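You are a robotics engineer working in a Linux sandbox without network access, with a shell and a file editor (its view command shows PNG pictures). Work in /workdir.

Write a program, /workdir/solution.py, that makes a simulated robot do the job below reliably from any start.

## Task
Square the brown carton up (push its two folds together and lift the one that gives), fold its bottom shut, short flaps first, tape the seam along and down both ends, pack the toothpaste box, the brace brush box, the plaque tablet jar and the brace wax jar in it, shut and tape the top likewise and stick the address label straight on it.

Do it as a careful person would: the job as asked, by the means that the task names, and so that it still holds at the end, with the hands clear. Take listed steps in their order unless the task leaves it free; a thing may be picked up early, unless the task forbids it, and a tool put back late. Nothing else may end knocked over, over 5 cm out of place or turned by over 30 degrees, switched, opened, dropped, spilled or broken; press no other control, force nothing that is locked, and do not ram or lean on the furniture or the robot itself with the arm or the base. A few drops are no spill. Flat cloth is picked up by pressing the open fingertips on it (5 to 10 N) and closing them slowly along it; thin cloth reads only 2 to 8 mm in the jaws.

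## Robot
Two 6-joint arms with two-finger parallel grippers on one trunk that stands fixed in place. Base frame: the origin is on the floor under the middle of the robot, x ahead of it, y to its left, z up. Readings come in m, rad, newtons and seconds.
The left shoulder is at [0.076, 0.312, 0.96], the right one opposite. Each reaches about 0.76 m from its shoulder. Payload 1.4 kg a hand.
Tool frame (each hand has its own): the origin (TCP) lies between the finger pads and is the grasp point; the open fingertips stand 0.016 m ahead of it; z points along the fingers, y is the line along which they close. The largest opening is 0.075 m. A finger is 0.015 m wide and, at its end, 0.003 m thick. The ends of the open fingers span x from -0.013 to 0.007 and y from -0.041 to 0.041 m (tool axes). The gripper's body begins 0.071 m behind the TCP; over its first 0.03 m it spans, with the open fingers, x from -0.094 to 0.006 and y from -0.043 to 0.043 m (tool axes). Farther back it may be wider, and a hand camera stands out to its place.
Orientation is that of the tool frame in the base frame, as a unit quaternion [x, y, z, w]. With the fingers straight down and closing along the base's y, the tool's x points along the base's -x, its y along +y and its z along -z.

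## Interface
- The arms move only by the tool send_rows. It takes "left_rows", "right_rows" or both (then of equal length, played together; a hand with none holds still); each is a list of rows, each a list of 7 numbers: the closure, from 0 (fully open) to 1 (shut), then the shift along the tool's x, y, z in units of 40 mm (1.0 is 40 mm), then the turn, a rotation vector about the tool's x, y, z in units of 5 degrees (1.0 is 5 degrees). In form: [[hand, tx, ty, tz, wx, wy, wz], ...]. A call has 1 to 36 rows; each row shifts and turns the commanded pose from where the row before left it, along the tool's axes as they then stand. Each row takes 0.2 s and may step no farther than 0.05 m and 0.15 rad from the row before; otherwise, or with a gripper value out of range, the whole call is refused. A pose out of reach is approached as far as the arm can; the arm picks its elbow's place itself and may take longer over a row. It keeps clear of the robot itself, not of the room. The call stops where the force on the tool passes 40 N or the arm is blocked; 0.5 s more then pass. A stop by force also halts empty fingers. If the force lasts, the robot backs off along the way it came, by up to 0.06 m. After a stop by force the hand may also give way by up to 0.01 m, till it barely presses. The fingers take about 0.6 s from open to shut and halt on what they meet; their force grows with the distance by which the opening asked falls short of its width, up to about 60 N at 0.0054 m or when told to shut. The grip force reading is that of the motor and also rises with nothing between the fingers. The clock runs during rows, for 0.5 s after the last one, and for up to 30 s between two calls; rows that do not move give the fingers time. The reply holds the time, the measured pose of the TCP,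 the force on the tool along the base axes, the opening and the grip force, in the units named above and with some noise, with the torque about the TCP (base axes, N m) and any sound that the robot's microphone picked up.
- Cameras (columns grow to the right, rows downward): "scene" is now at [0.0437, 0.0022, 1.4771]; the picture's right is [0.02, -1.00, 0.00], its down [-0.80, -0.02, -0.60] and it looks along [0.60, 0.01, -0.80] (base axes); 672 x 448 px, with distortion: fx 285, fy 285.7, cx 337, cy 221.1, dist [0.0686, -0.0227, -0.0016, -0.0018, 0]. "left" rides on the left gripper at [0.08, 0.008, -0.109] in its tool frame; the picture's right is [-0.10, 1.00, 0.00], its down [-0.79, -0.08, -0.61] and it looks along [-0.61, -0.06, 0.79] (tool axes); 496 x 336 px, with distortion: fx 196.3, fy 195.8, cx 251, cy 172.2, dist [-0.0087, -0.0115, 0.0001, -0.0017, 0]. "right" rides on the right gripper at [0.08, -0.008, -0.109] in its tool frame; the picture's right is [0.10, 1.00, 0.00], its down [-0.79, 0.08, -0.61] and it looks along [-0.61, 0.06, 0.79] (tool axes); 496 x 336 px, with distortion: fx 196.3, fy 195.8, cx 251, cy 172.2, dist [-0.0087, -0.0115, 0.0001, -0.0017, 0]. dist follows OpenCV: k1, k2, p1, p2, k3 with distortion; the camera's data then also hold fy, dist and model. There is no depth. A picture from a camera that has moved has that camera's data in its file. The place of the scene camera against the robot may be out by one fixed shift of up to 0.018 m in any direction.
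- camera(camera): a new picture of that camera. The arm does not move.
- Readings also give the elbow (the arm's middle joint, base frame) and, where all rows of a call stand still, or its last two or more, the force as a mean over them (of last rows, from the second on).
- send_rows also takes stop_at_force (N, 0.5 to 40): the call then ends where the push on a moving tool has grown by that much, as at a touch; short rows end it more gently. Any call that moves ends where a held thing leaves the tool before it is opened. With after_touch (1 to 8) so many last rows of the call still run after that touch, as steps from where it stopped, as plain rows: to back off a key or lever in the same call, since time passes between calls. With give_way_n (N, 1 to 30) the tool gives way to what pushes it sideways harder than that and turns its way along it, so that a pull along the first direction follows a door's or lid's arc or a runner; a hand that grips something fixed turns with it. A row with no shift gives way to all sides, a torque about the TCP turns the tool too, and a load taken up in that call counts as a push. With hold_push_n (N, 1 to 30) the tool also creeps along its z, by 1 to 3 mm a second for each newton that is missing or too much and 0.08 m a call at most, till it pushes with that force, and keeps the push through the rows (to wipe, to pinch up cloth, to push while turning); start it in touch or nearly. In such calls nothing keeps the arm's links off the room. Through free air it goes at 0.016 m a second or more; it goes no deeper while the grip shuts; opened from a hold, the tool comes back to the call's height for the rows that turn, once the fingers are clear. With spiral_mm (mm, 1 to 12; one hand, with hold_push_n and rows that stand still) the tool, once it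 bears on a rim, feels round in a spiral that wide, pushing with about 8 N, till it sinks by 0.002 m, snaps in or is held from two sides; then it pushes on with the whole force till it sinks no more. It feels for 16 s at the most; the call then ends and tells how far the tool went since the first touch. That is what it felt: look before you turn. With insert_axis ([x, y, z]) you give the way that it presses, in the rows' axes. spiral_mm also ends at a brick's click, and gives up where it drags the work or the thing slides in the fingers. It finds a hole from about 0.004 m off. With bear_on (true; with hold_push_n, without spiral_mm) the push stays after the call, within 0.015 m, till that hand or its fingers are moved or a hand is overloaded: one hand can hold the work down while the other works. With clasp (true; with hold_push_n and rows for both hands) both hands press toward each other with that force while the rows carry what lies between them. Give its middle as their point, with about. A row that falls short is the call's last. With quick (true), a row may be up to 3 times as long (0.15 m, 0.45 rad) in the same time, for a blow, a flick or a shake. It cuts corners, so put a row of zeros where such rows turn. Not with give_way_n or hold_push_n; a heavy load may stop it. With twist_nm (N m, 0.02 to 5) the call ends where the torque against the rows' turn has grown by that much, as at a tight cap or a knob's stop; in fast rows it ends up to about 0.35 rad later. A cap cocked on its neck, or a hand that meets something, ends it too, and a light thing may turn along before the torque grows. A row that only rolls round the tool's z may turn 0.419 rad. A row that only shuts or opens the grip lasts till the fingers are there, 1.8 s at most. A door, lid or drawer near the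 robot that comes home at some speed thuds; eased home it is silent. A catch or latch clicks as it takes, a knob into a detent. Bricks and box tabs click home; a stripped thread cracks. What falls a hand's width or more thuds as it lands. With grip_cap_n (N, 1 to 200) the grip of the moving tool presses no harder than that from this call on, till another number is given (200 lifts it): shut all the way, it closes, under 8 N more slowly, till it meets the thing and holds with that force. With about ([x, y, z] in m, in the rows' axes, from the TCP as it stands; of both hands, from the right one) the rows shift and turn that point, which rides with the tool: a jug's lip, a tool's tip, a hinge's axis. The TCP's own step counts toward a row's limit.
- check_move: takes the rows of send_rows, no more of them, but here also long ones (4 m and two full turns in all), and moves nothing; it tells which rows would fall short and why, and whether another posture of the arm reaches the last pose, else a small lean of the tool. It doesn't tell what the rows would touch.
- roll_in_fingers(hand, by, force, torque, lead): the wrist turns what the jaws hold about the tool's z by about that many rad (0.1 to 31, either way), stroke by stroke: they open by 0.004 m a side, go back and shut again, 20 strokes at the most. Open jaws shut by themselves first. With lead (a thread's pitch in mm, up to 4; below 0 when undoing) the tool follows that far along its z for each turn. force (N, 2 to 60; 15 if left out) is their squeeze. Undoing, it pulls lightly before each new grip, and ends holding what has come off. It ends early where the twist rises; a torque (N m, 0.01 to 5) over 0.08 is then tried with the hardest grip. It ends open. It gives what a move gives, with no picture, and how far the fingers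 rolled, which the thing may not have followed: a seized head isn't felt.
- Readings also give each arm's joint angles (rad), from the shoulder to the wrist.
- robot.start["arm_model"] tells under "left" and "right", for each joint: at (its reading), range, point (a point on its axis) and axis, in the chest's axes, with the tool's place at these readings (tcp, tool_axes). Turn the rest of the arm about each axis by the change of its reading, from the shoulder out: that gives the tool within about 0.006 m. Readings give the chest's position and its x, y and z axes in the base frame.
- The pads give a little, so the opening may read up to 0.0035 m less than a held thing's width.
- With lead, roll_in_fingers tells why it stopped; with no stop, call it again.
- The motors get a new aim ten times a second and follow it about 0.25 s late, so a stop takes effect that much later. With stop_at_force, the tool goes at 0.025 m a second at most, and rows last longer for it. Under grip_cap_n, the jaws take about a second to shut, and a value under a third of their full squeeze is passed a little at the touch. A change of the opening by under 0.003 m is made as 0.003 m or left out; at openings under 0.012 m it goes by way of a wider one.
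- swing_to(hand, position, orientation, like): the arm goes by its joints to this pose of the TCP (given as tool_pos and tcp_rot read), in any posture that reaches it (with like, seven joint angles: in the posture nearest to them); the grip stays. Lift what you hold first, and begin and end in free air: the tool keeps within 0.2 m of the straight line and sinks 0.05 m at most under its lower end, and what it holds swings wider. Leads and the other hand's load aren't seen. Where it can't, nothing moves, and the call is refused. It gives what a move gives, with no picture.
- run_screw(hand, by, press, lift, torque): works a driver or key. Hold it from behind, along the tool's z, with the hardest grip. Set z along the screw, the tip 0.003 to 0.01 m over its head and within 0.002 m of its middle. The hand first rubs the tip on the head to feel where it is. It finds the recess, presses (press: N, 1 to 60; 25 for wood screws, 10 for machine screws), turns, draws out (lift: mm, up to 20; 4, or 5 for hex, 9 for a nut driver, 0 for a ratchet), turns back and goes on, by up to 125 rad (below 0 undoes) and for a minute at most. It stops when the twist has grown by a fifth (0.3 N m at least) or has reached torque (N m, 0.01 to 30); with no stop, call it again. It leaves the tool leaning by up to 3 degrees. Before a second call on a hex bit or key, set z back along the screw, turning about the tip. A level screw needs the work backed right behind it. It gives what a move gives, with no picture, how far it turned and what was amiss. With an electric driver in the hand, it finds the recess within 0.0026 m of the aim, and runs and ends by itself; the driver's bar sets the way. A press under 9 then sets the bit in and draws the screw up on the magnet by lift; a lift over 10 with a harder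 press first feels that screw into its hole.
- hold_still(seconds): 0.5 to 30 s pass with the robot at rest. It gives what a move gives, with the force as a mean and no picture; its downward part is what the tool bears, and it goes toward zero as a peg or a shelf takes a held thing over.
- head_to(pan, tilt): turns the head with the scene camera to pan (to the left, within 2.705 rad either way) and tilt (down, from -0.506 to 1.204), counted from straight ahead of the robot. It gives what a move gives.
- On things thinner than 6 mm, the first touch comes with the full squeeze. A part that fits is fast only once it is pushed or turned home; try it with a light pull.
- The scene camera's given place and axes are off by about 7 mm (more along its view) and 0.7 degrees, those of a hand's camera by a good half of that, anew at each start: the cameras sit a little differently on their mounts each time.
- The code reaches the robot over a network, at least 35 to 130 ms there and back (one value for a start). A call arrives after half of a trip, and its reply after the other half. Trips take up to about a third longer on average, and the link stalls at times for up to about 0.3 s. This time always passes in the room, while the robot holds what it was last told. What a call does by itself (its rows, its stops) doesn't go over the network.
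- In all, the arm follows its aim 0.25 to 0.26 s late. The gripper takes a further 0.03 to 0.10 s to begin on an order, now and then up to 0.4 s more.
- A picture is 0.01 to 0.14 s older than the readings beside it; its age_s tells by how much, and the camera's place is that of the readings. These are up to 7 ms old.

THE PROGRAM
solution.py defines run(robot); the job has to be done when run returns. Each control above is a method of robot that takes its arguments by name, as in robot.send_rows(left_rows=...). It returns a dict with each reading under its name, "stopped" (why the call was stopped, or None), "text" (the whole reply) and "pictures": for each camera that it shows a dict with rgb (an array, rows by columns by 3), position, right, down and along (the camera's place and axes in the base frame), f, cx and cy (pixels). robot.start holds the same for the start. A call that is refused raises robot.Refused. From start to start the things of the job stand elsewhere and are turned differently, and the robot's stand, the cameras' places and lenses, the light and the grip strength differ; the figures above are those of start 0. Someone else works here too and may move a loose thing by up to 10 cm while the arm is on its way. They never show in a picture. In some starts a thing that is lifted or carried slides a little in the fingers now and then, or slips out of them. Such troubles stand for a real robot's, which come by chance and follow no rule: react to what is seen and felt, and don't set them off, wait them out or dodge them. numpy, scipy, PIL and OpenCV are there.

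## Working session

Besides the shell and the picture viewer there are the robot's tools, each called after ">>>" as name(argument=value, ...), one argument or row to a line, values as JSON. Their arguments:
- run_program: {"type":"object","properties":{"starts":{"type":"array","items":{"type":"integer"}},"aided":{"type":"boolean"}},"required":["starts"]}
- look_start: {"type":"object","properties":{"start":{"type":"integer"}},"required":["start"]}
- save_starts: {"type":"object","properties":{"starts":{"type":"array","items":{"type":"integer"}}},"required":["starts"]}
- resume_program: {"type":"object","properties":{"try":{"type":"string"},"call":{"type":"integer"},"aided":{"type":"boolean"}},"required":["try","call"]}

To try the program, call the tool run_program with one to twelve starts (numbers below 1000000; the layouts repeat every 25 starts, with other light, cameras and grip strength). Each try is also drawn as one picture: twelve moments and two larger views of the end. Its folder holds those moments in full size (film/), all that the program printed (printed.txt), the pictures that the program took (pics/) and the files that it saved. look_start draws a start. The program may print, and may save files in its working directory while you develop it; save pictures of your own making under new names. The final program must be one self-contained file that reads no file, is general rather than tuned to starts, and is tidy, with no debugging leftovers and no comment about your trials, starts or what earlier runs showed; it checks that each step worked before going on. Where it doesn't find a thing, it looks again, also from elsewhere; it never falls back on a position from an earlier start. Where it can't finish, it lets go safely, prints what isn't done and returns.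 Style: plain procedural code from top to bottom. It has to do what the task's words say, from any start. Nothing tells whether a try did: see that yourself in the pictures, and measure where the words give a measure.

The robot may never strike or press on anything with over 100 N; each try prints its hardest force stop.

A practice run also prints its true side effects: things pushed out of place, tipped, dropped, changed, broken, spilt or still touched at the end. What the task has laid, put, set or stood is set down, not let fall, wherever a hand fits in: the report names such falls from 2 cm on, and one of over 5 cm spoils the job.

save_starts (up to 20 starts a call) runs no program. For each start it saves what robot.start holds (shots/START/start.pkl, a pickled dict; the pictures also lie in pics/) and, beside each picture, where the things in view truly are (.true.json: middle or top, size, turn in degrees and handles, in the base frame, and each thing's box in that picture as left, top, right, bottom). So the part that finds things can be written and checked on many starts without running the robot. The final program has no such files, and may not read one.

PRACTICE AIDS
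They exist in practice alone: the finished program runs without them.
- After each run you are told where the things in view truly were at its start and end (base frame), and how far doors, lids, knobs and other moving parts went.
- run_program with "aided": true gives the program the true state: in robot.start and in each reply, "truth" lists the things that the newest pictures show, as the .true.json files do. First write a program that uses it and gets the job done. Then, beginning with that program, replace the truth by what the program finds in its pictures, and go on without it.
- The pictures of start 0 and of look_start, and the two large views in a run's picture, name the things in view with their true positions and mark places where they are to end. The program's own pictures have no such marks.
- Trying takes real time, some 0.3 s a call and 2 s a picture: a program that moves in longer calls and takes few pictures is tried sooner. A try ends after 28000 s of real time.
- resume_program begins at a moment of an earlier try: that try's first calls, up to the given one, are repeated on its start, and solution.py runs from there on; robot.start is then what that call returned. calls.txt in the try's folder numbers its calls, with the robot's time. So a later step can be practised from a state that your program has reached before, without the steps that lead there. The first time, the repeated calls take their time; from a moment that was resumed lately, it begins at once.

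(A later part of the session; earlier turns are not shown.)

```bash
cd /workdir; ls; ls dev tools; wc -l dev/*.py; cat dev/core.py
```

```text
dev
pics
runs
shots
solution.py
start0
tmp
tools
dev:
aik.py
coll.py
core.py
dbg.py
e1.py
geom.py
kin.py
lib0.py
o.py
off.py
ov.py
probe1.pkl
sph.py
starts.py
steps.py
vis0.py
vis1.py

tools:
last.py
mk.py
mk2.py
montage.py
ortho.py
   31 dev/aik.py
   34 dev/coll.py
  498 dev/core.py
   43 dev/dbg.py
    8 dev/e1.py
   26 dev/geom.py
   34 dev/kin.py
  274 dev/lib0.py
   19 dev/o.py
   28 dev/off.py
   19 dev/ov.py
   16 dev/sph.py
    7 dev/starts.py
  205 dev/steps.py
   28 dev/vis0.py
  108 dev/vis1.py
 1378 total
"""Square up a flat carton, tape its bottom, pack it, tape its top and label it.

Poses are (position, rotation matrix) in a calibrated frame in which the table top is level.
The carton's own axes are v (across the seam), u (along the seam) and w (toward the flaps being worked).
"""
from types import SimpleNamespace

import cv2
import numpy as np
from scipy.linalg import block_diag
from scipy.ndimage import gaussian_filter1d, maximum_filter1d, uniform_filter1d
from scipy.spatial.transform import Rotation

S = SimpleNamespace()
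SIDES = ("left", "right")
TABLE = 0.74
JAWS = 0.075
TIP = 0.016


class Trouble(Exception):
    """A step did not work out."""


def require(condition, what):
    if not condition:
        raise Trouble(what)


# ---------------------------------------------------------------- geometry

def V(*values):
    return np.array(values, float)


X, Y, Z = np.eye(3)
DOWN = np.diag([-1.0, 1.0, -1.0])


def size(v):
    return float(np.linalg.norm(v))


def unit(v):
    return np.asarray(v, float) / size(v)


def sin(degrees):
    return np.sin(np.radians(degrees))


def cos(degrees):
    return np.cos(np.radians(degrees))


def heading(v):
    return float(np.degrees(np.arctan2(v[1], v[0])))


def wrap(degrees, period=360):
    return (degrees + period / 2) % period - period / 2


def rot(axis, degrees):
    K = np.array([[0, -axis[2], axis[1]], [axis[2], 0, -axis[0]], [-axis[1], axis[0], 0]])
    return np.eye(3) + sin(degrees) * K + (1 - cos(degrees)) * K @ K


def rz(degrees):
    return rot(Z, degrees)


def turned(vector):
    return Rotation.from_rotvec(vector, degrees=True).as_matrix()


def turn_of(R):
    return Rotation.from_matrix(R).as_rotvec(degrees=True)


def lean(azimuth, tilt, roll=0):
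    """Fingers down, then tilted to point toward the azimuth, then rolled about themselves."""
    return rz(azimuth) @ rot(Y, -tilt) @ DOWN @ rz(roll)


def on_table(p, height=0.0):
    return V(p[0], p[1], TABLE + height)


def between(a, b, share):
    return a[0] + share * (b[0] - a[0]), a[1] @ turned(share * turn_of(a[1].T @ b[1]))


# ---------------------------------------------------------------- the arms' kinematics

LIMITS = np.array([[-148, 173], [-88, 118], [24, 175], [-88, 88], [2, 178], [-118, 118]])
STIFFNESS = np.radians([80, 80, 80, 10, 10, 10])
MIRROR = {"left": -1, "right": 1}
UPPER_ARM, FOREARM, ELBOW_KINK = 0.264, 0.2523, 13.76


def joints(side, p, R):
    """Joint angles in degrees that put the TCP at this pose."""
    s = MIRROR[side]
    wrist = p - 0.1663 * R[:, 2] - 0.044 * R[:, 0] - V(0.06, -0.3 * s, 0.96)
    azimuth = heading(wrist)
    ahead, normal = rz(azimuth).T[:2]
    pitch = wrap(heading([R[:, 2] @ ahead, -R[2, 2]]) - 65) + 65
    below = np.cross(normal, ahead * cos(pitch) - Z * sin(pitch))
    a, b = wrist @ ahead - 0.02 - 0.074 * cos(pitch), wrist[2] + 0.074 * sin(pitch)
    bend = np.degrees(np.arccos(np.clip((a * a + b * b - UPPER_ARM ** 2 - FOREARM ** 2) / (2 * UPPER_ARM * FOREARM), -1, 1)))
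    shoulder = heading([b, a]) - heading([UPPER_ARM + FOREARM * cos(bend), FOREARM * sin(bend)])
    elbow = bend + ELBOW_KINK
    return V(s * azimuth, shoulder, elbow, pitch + 90 - shoulder - elbow,
             90 - s * np.degrees(np.arcsin(np.clip(R[:, 2] @ normal, -1, 1))),
             s * heading([R[:, 0] @ below, R[:, 0] @ np.cross(R[:, 2], below)]))


def links(side, q):
    """TCP position, TCP rotation, and a point on and the direction of each joint's axis."""
    s = MIRROR[side]
    A1 = rz(s * q[0])
    A2 = A1 @ rot(Y, q[1])
    A3 = A2 @ rot(Y, q[2] - 90)
    A4 = A3 @ rot(Y, q[3])
    A5 = A4 @ rz(s * (90 - q[4]))
    R = A5 @ rot(X, s * q[5]) @ rot(Y, 90)
    points = np.cumsum([V(0.06, -0.3 * s, 0.96), A1 @ V(0.02, 0, 0), A2 @ V(0, 0, UPPER_ARM),
                        A3 @ V(0.245, 0, 0.06), A4 @ V(0.074, 0, 0), np.zeros(3)], axis=0)
    axes = np.array([s * Z, A1[:, 1], A1[:, 1], A1[:, 1], -s * A4[:, 2], s * A5[:, 0]])
    return points[-1] + R @ V(0.044, 0, 0.1663), R, points, axes


def bent(side, p, R, change):
    """The pose after the joints have turned by a further small change."""
    q = joints(side, p, R)
    (a, A), (b, B) = links(side, q)[:2], links(side, q + change)[:2]
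    return p + b - a, B @ A.T @ R


# The calibration vector: shift and turn of the scene camera, then for each arm its joint offsets,
# the shift of its foot, and shift and turn of its camera. What is known of the thing in view follows.
FIRST = {"left": 6, "right": 21}
DOUBT = np.r_[[0.012] * 3, [0.6] * 3, np.tile(np.r_[0.8, 1.2, 1.2, [2.5] * 3, [0.005] * 3, [0.0025] * 3, [0.3] * 3], 2)]
N = len(DOUBT)


def true_pose(side, p, R, x=None):
    x = (S.x if x is None else x)[FIRST[side]:]
    p, R = bent(side, p, R, x[:6])
    return p + x[6:9], R


def motor_pose(side, p, R):
    x = S.x[FIRST[side]:]
    return bent(side, p - x[6:9], R, -x[:6])


def room(side, p, R):
    """Degrees left to the nearest joint limit, with nearness to the robot's trunk counted likewise."""
    p, R = motor_pose(side, p, R)
    q = joints(side, p, R)
    camera, forearm = p + R @ V(0.088, 0, -0.118), links(side, q)[2][3]
    trunk = min(max(camera[0] - 0.18, camera[2] - 0.88), max(forearm[0] - 0.21, forearm[2] - 0.92),
                max(forearm[0] - 0.17, forearm[2] - 0.96))
    return min((q - LIMITS[:, 0]).min(), (LIMITS[:, 1] - q).min(), 500 * trunk)


def loaded(side, p, R, *loads):
    """The aim at which the soft arm stands at (p, R) while it exerts the (force, point) loads."""
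    points, axes = links(side, joints(side, p, R))[2:]
    torque = sum(np.cross(axes, point - points) @ force for force, point in loads)
    return bent(side, p, R, torque / STIFFNESS)


def at(side, point, R, force=None, gap=None):
    """A way point with the fingertips at a point, pushing with a force, and the jaws this far apart."""
    p = point - R[:, 2] * TIP
    if force is not None:
        p, R = loaded(side, p, R, (V(*force), point))
    return p, R, gap


# ---------------------------------------------------------------- moving

REST = {side: (V(0.24, -0.46 * s, 1.0), rz(-35 * s) @ DOWN) for side, s in MIRROR.items()}


def read_pose(side):
    return V(*S.reply[side + "_tool_pos"]), Rotation.from_quat(S.reply[side + "_tcp_rot"]).as_matrix()


def pose(side):
    return true_pose(side, *read_pose(side))


def aim(side):
    return true_pose(side, *S.aim[side])


def tips(side):
    p, R = pose(side)
    return p + R[:, 2] * TIP


def opening(side):
    return S.reply[side + "_gripper_width"]


def play(paths, **options):
    """Send equally long paths of (position, rotation, gap) for one or both hands."""
    for first in range(0, max(map(len, paths.values())), 36):
        rows, ends = {}, {}
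        for side, path in paths.items():
            p, R = S.aim[side]
            rows[side + "_rows"] = []
            for q, Q, gap in path[first:first + 36]:
                q, Q = motor_pose(side, q, Q)
                row = [1 - gap / JAWS, *(R.T @ (q - p) / 0.04), *(turn_of(R.T @ Q) / 5)]
                rows[side + "_rows"].append([float(value) for value in row])
                p, R = q, Q
            ends[side] = (p, R), gap
        try:
            S.reply = S.robot.send_rows(**rows, **options)
        except S.robot.Refused as reason:
            raise Trouble(f"a move was refused ({reason})")
        short = S.reply["stopped"] or ("out of reach" in S.reply["text"] and "out of reach")
        for side, (end, gap) in ends.items():
            S.aim[side], S.gap[side] = read_pose(side) if short else end, gap
        S.heard += " ".join(line for line in S.reply["text"].splitlines() if "heard" in line)
        require(not short, f"a move was cut short ({short})")


def travel(ways, leg, wait, options):
    """Lead the hands through their way points together; leg says how one way point leads to the next."""
    ways = {side: way if isinstance(way, list) else [way] for side, way in ways.items() if way is not None}
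    now = {side: (*aim(side), S.gap[side]) for side in ways}
    paths = {side: [] for side in ways}
    for i in range(max(map(len, ways.values()))):
        legs = {}
        for side, way in ways.items():
            goal = (*way[min(i, len(way) - 1)], None)
            goal = tuple(old if new is None else new for old, new in zip(now[side], goal))
            legs[side], now[side] = leg(side, now[side], goal), goal
        count = max(int(steps) + 1 for steps, _ in legs.values())
        for side, (_, place) in legs.items():
            paths[side] += [(*place(k / count), now[side][2]) for k in range(1, count + 1)]
    play({side: path + path[-1:] * wait for side, path in paths.items()}, **options)


def go(left=None, right=None, step=0.04, turn=7.0, wait=0, **options):
    """Straight lines, by at most step metres and turn degrees a row."""
    def leg(side, a, b):
        return max(size(b[0] - a[0]) / step, size(turn_of(a[1].T @ b[1])) / turn), lambda f: between(a, b, f)
    travel({"left": left, "right": right}, leg, wait, options)


def swing(left=None, right=None, wait=0, **options):
    """Straight lines in joint space, for long ways through free air."""
    def leg(side, a, b):
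        q, r = joints(side, *a[:2]), joints(side, *b[:2])
        way = [links(side, q + f * (r - q))[:2] for f in np.linspace(0, 1, 9)]
        steps = max(max(size(n[0] - m[0]) / 0.043, size(turn_of(m[1].T @ n[1])) / 7.5) for m, n in zip(way, way[1:]))
        return 8 * steps, lambda f: b[:2] if f == 1 else links(side, q + f * (r - q))[:2]
    travel({"left": left, "right": right}, leg, wait, options)


def grip(side, gap, cap=None, wait=4):
    go(**{side: (None, None, gap)}, wait=wait, **({} if cap is None else {"grip_cap_n": cap}))


def rest(*sides):
    """Straight up out of the work, then out of the scene camera's view."""
    ways = {}
    for side in sides or SIDES:
        p, R = aim(side)
        if size(p - REST[side][0]) > 0.02:
            high = [V(p[0], p[1], z) for z in np.arange(p[2], 0.985, 0.02) if room(side, V(p[0], p[1], z), R) > 0]
            ways[side] = [(high[-1] if high else p, R), REST[side]]
    if ways:
        swing(**ways)


# ---------------------------------------------------------------- seeing

def camera_pose(name, picture, x):
    p, R = V(*picture["position"]), np.array([picture["right"], picture["down"], picture["along"]], float).T
    if name == "scene":
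        return p + x[:3], turned(x[3:6]) @ R
    offset, mount = S.mount[name]
    R = R @ mount.T
    p, R = true_pose(name, p - R @ offset, R, x)
    x = x[FIRST[name]:]
    return p + R @ (offset + x[9:12]), R @ turned(x[12:15]) @ mount


def develop(name, picture):
    """The undistorted picture with its camera's calibrated pose. Its log colours make shading additive."""
    K = np.array([[picture["f"], 0, picture["cx"]], [0, picture["fy"], picture["cy"]], [0, 0, 1]])
    rgb = cv2.undistort(np.ascontiguousarray(picture["rgb"]), K, np.array(picture["dist"], float))
    p, R = camera_pose(name, picture, S.x)
    return SimpleNamespace(name=name, picture=picture, rgb=rgb, log=np.log(rgb.astype(np.float32) + 8), K=K, p=p, R=R)


def look(name):
    return develop(name, S.robot.camera(camera=name)["pictures"][name])


def pixels(view, points, camera=None):
    p, R = camera or (view.p, view.R)
    q = (points - p) @ R @ view.K.T
    return q[..., :2] / np.maximum(q[..., 2:], 1e-3)


def on_plane(view, uv, z):
    """Where the rays through these pixels meet the level plane at z."""
    rays = np.insert(np.asarray(uv, float), 2, 1, axis=-1) @ np.linalg.inv(view.K).T @ view.R.T
    return view.p + rays * (z - view.p[2]) / np.minimum(rays[..., 2:], -1e-3)


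def hidden(eye, points, quads):
    origin, a, b = quads[:, 0], quads[:, 1] - quads[:, 0], quads[:, 3] - quads[:, 0]
    normal, rays = np.cross(a, b), points - eye
    t = ((origin - eye) * normal).sum(1) / (rays @ normal.T + 1e-12)
    hit = eye + t[..., None] * rays[:, None] - origin
    s, r = (hit * a).sum(2) / (a * a).sum(1), (hit * b).sum(2) / (b * b).sum(1)
    before = (t > 0) & ((1 - t) * np.linalg.norm(rays, axis=1)[:, None] > 0.004)
    return (before & (abs(s - 0.5) < 0.52) & (abs(r - 0.5) < 0.52)).any(1)


def outline(view, shape, z, spacing):
    """Samples on the visible edges: a function giving their pixels for any z, and their normals."""
    def camera(z):
        return view.p + z[:3], turned(z[3:6]) @ view.R

    def edges(z):
        quads = shape(z[6:])
        return quads.reshape(-1, 3), np.roll(quads, -1, 1).reshape(-1, 3)

    def place(z, ahead=0.0):
        a, b = edges(z)
        return pixels(view, a[i] + (f + ahead) * (b - a)[i], camera(z))

    (a, b), (eye, R) = edges(z), camera(z)
    counts = np.linalg.norm(a - b, axis=1) * view.K[0, 0] / np.linalg.norm((a + b) / 2 - eye, axis=1) / spacing
    counts = np.clip(counts, 1, 40).astype(int)
    i, f = np.repeat(np.arange(len(a)), counts), np.concatenate([(np.arange(k) + 0.5) / k for k in counts])[:, None]
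    points, uv = a[i] + f * (b - a)[i], place(z)
    keep = ~hidden(eye, points, shape(z[6:])) & ((points - eye) @ R[:, 2] > 0.03)
    keep &= (uv > 2).all(1) & (uv < V(*view.log.shape[1::-1]) - 3).all(1)
    i, f, uv = i[keep], f[keep], uv[keep]
    keep = ~np.triu(np.linalg.norm(uv[:, None] - uv, axis=2) < 0.6 * spacing, 1).any(0)
    i, f = i[keep], f[keep]
    along = place(z, 0.01) - place(z)
    return place, along[:, ::-1] * [1, -1] / np.linalg.norm(along, axis=1)[:, None]


def edge_strength(view, uv, normal, reach, brown):
    """Edge strength at each half pixel along each sample's normal, and where a gripper hides it."""
    across, along = np.arange(-reach - 6, reach + 6.1, 0.5), np.arange(-4, 5)
    grid = uv[:, None, None] + across[:, None, None] * normal[:, None, None] + along[:, None] * (normal[:, ::-1] * [1, -1])[:, None, None]
    colour = cv2.remap(view.log, grid.reshape(len(uv), -1, 2).astype(np.float32), None, cv2.INTER_LINEAR, borderValue=(2, 2, 2))
    colour = colour.reshape(len(uv), len(across), len(along), 3).mean(2)
    light, warmth = colour.mean(2), colour[..., 0] - colour[..., 2]
    both = np.stack([light, 2 * warmth], 2)
    steps = 2 * (gaussian_filter1d(both, 2, 1, order=1) - gaussian_filter1d(both, 5, 1, order=1))
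    lines = 3.5 * gaussian_filter1d(both, 2.2, 1, order=2)
    e = np.sqrt((steps ** 2 + lines ** 2).sum(2))
    e = e / (e + 1.5 * uniform_filter1d(np.minimum(e, 0.03), 41, 1) + 0.004)
    e = e ** 3 * (e >= maximum_filter1d(e, 7, 1))
    dark = maximum_filter1d((warmth < 0.2) & (light < 4.4), 11, 1) & brown
    if brown:
        e = np.where(dark, 0.012, e * maximum_filter1d((warmth > 0.25) & (warmth < 1.0), 15, 1))
    return e[:, 12:-12], dark[:, 12:-12]


def fit(view, shape, mean, covariance, brown=True):
    """Match a shape's edges to a picture.

    The unknowns z are a shift and a turn of the camera followed by the shape's parameters. Many guesses
    drawn from their prior climb to the nearest edges together and the best one is refined.
    """
    root, n = np.linalg.cholesky(covariance), len(mean)
    y, random = np.zeros(n), np.random.default_rng(0)
    for spread, blurs in ((1, (10, 7, 5, 3.5, 2.5, 2, 2)), (0.25, (5, 3.5, 2.5, 2, 1.5)), (0.05, (2, 1.5, 1.5))):
        z = mean + root @ y
        place, normal = outline(view, shape, z, 3.5 if view.name == "scene" else 6)
        if len(normal) < 15:
            return SimpleNamespace(z=mean, covariance=covariance, score=0, share=0, count=0)
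        uv = place(z)
        J = np.stack([((place(z + 0.05 * column) - uv) * normal).sum(1) / 0.05 for column in root.T], 1)
        JJ = (J[:, :, None] * J[:, None]).reshape(len(J), -1)
        reach = int(min(2.5 * spread * np.median(np.linalg.norm(J, axis=1)) + 6, 60))
        strength, dark = edge_strength(view, uv, normal, reach, brown)
        offsets, rows = np.arange(strength.shape[1]) / 2 - reach, np.arange(len(uv))
        count = int(300 * spread)
        guesses = spread * random.normal(size=(count, n)) * random.uniform(0.2, 1.2, (count, 1))
        for blur in blurs:
            mass, moment = (2.5 * blur * gaussian_filter1d(t, blur, 1, mode="constant") for t in (strength, strength * offsets))
            for _ in range(3):
                k = np.clip(np.rint(2 * (guesses @ J.T + reach)).astype(int), 0, len(offsets) - 1)
                near = mass[rows, k]
                weight = 1.2 * near / (near + 0.1) / blur ** 2
                information = (weight @ JJ).reshape(-1, n, n) + np.eye(n)
                pull = (weight * moment[rows, k] / (near + 1e-9)) @ J - y
                guesses = np.linalg.solve(information, pull[..., None])[..., 0]
        scores = 0.3 * np.log(1 + near / 0.1).sum(1) - ((guesses + y) ** 2).sum(1) / 2
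        best = np.argmax(scores)
        y = y + guesses[best]
    seen = ~dark[rows, k[best]]
    hits = int((near[best] > 0.12)[seen].sum())
    return SimpleNamespace(z=mean + root @ y, covariance=root @ np.linalg.solve(information[best], root.T),
                           score=scores[best], share=hits / max(seen.sum(), 1), count=hits)


def follow(doubt):
    """Begin to estimate a new thing whose parameters are zero within these doubts."""
    S.x = np.r_[S.x[:N], np.zeros(len(doubt))]
    S.P = block_diag(S.P[:N, :N], np.diag(np.square(doubt)))


def sight(view, shape, brown=True):
    """Fit the followed thing in a view. The result's x and P are what the estimate would become (a Kalman step)."""
    view.p, view.R = camera_pose(view.name, view.picture, S.x)
    H = block_diag(np.zeros((6, N)), np.eye(len(S.x) - N))
    for k in range(N):
        p, R = camera_pose(view.name, view.picture, S.x + 0.1 * DOUBT[k] * (np.arange(len(S.x)) == k))
        H[:6, k] = np.r_[p - view.p, turn_of(R @ view.R.T)] / (0.1 * DOUBT[k])
    noise = np.r_[[0.001] * 3, [0.05] * 3] if view.name == "scene" else np.r_[[0.0015] * 3, [0.4] * 3]
    prior = H @ S.P @ H.T + np.diag(np.r_[noise, np.full(len(S.x) - N, 1e-5)] ** 2)
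    mean = np.r_[np.zeros(6), S.x[N:]]
    result = fit(view, shape, mean, prior, brown)
    gain = np.linalg.solve(prior, H @ S.P).T
    result.x, result.P = S.x + gain @ (result.z - mean), S.P - gain @ (prior - result.covariance) @ gain.T
    return result


def believe(result):
    S.x, S.P = result.x, (result.P + result.P.T) / 2


def begin(robot):
    S.robot, S.reply, S.heard = robot, robot.start, ""
    S.x, S.P = np.zeros(N), np.diag(DOUBT ** 2)
    S.aim = {side: read_pose(side) for side in SIDES}
    S.gap = {side: JAWS for side in SIDES}
    S.mount = {}
    for side in SIDES:
        (p, R), picture = S.aim[side], robot.start["pictures"][side]
        axes = Rotation.from_matrix(np.array([picture["right"], picture["down"], picture["along"]], float).T).as_matrix()
        S.mount[side] = R.T @ (V(*picture["position"]) - p), R.T @ axes


# ---------------------------------------------------------------- the carton's shape

WIDTH, LENGTH, BOARD = 0.14, 0.2, 0.0035
HINGE = (0.0505, 0.0467)
FLAP = (0.0705, 0.072)


def panels(skew, upper, lower):
    """Middle planes of walls and flaps in the carton's axes. upper: angles of the far, left, near and right flap."""
    a, b = WIDTH / 2 * V(sin(skew), cos(skew), 0), LENGTH / 2 * Y
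    corners, quads = [a - b, a + b, b - a, -a - b], []
    for i in range(4):
        edge = unit(corners[(i + 1) % 4] - corners[i])
        inward, half = V(-edge[1], edge[0], 0), HINGE[i % 2] * Z
        p, q = corners[i] - inward * BOARD / 2, corners[(i + 1) % 4] - inward * BOARD / 2
        quads.append([p - half, q - half, q + half, p + half])
        p, q = p + 0.002 * edge, q - 0.002 * edge
        for sign, angle in ((1, upper[i]), (-1, lower)):
            flap = FLAP[i % 2] * (sign * Z * cos(angle) + inward * sin(angle))
            quads.append([p + sign * half, q + sign * half, q + sign * half + flap, p + sign * half + flap])
    return np.array(quads)


def changed(box, t):
    """The carton with its place, yaw, skew and flap angles changed by t."""
    return SimpleNamespace(c=box.c + V(t[0], t[1], 0), yaw=box.yaw + t[2], skew=box.skew + t[3],
                           upper=box.upper + t[4:8], lower=box.lower, lying=box.lying)


def carton_quads(box):
    """box.c is the middle of the face that it rests on."""
    quads = panels(box.skew, box.upper, box.lower)
    if box.lying:
        quads = (quads - quads[6].mean(0)) @ rot(Y, -90).T + Z * BOARD / 2
    else:
        quads = quads + Z * (HINGE[0] + (BOARD / 2 if box.lower else FLAP[0]))
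    return quads @ rz(box.yaw).T + box.c


def carton(c, yaw, skew, upper=(0, 0, 0, 0), lower=0, lying=False):
    return SimpleNamespace(c=on_table(c), yaw=yaw, skew=skew, upper=V(*upper), lower=lower, lying=lying)


def shape_of(box):
    return lambda t: carton_quads(changed(box, t))
```

```bash
cd /workdir; cat dev/dbg.py; cat dev/o.py; cat tools/mk2.py; cat dev/e1.py
```

```text
# ================================================================ development harness
import pickle, base64, zlib, time, copy
np.set_printoptions(precision=3, suppress=True, linewidth=200)
SNAP = {}; TRUTH = {}; PICS = []
def snapshot():
    return pickle.dumps({k: v for k, v in vars(S).items() if k not in ("robot", "reply", "view")})
class Counted:
    def __init__(s, r): s._r = r; s.Refused = r.Refused; s.start = r.start
    def __getattr__(s, k):
        f = getattr(s._r, k)
        def g(**kw):
            SNAP[S.n] = snapshot(); S.n += 1
            r = f(**kw)
            if r.get("truth"):
                S.seen = r["truth"]
                for t in r["truth"]: TRUTH[t["name"]] = t
            if k == "camera":
                P = dict(r["pictures"][kw["camera"]]); P["rgb"] = cv2.imencode(".png", P["rgb"])[1]
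                PICS.append(dict(n=S.n, name=kw["camera"], P=P, truth=r.get("truth"), S=SNAP[S.n - 1]))
            if k == "send_rows" and (r["stopped"] or "out of reach" in r["text"]):
                print(f"[{S.n}] STOP", " / ".join(l for l in r["text"].split("\n") if not l.startswith(("left_", "right_", "chest", "head", "t:")))[:400])
            return r
        return g
def mm(v): return np.rint(1000 * np.asarray(v)).astype(int)
def force(side): return V(*S.reply[side + "_contact_force"])
def say(*a): print(f"[{S.n}]", *a)
def flaps():
    tr = {t["name"][13:]: t for t in getattr(S, "seen", []) if t["name"].startswith("brown carton")}
    out = " ".join(f"{''.join(w[0] for w in k.split()).upper()}={t['now']:.0f}" for k, t in sorted(tr.items()) if "now" in t and abs(t["now"]) >= 1.5 and k not in ("back wall", "right wall") and not ("bottom" in k and t["now"] > 89.4 and getattr(S, "round", 0) == 1))
    if "" in tr: out += f" |{mm(tr['']['centre'])} {tr['']['yaw']:.0f} {tr['']['tilt']}"
    return out
def tr(*a):
    if "truth" not in S.robot.start: return say(*a)
    S.robot.camera(camera="scene"); say(*a, np.rint(force("left")).astype(int), np.rint(force("right")).astype(int), flaps())
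def mark(name): say("MARK", name)
def run(robot):
    begin(robot); S.n = 0; S.robot = Counted(robot)
    if BLOB:
        for k, v in pickle.loads(zlib.decompress(base64.b64decode(BLOB))).items(): setattr(S, k, v)
    try: main()
    finally:
        SNAP[S.n] = snapshot(); pickle.dump(SNAP, open("snap.pkl", "wb")); pickle.dump(PICS, open("pics.pkl", "wb"))
"""offline: core + job + helpers"""
import sys,os,glob,pickle,time
sys.path[:0]=['/workdir/dev','/workdir/tools']
BLOB=None
exec(open('/workdir/dev/core.py').read()+(open('/workdir/dev/job.py').read() if os.path.exists('/workdir/dev/job.py') else '')+open('/workdir/dev/dbg.py').read())
from montage import montage
S.x=np.zeros(N); S.P=np.diag(DOUBT**2); S.n=0
def rundir(n): return glob.glob(f'/workdir/runs/{int(n):03d}_*')[0]
def pics(n):
    D=pickle.load(open(rundir(n)+'/pics.pkl','rb'))
    for d in D: d['P']['rgb']=cv2.imdecode(d['P']['rgb'],1); d['T']={t['name']:t for t in d['truth'] or []}
    return D
def state(d):
    for k,v in pickle.loads(d['S']).items(): setattr(S,k,v)
def draw(view,shape,z,im=None,col=(0,255,255),zoom=2):
    im=cv2.resize(view.rgb,None,fx=zoom,fy=zoom,interpolation=cv2.INTER_CUBIC) if im is None else im
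    place,_=outline(view,shape,z,8/zoom)
    for u in place(z): cv2.circle(im,tuple(np.rint(((u+0.5)*zoom-0.5)*16).astype(int)),14,col,-1,cv2.LINE_AA,4)
    return im
import sys,glob,base64,zlib,os,pickle,re
# mk2.py exp.py [run call [start]]
os.chdir('/workdir')
src=open('dev/core.py').read()+(open('dev/job.py').read() if os.path.exists('dev/job.py') else '')
src=src.replace('\ndef run(robot):','\ndef final_run(robot):')
blob=None
if len(sys.argv)>2:
    d=glob.glob(f'runs/{int(sys.argv[2]):03d}_*')[0]
    blob=base64.b64encode(zlib.compress(pickle.load(open(d+'/snap.pkl','rb'))[int(sys.argv[3])])); print('resume',d,sys.argv[3])
src+='BLOB = %r\n'%blob+open('dev/dbg.py').read()+open(sys.argv[1]).read()
compile(src,'s','exec'); open('solution.py','w').write(src)
def main():
    rest(); S.robot.head_to(pan=0.0, tilt=1.05); look("scene")
    t = TRUTH["brown carton"]; c = V(*t["centre"]) + rz(t["yaw"] + 90) @ V(0, -0.07, 0)
    for side, s in MIRROR.items():
        for az, tl, ro in ((40, 35, 0), (70, 40, 80), (50, 35, -70)):
            R = lean(az * s, tl, ro * s); cam = c - 0.33 * unit(R @ V(-0.2, 0, 1))
            swing(**{side: (cam - R @ V(0.08, 0, -0.109), R)}, wait=1); look(side)
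        rest(side)
```

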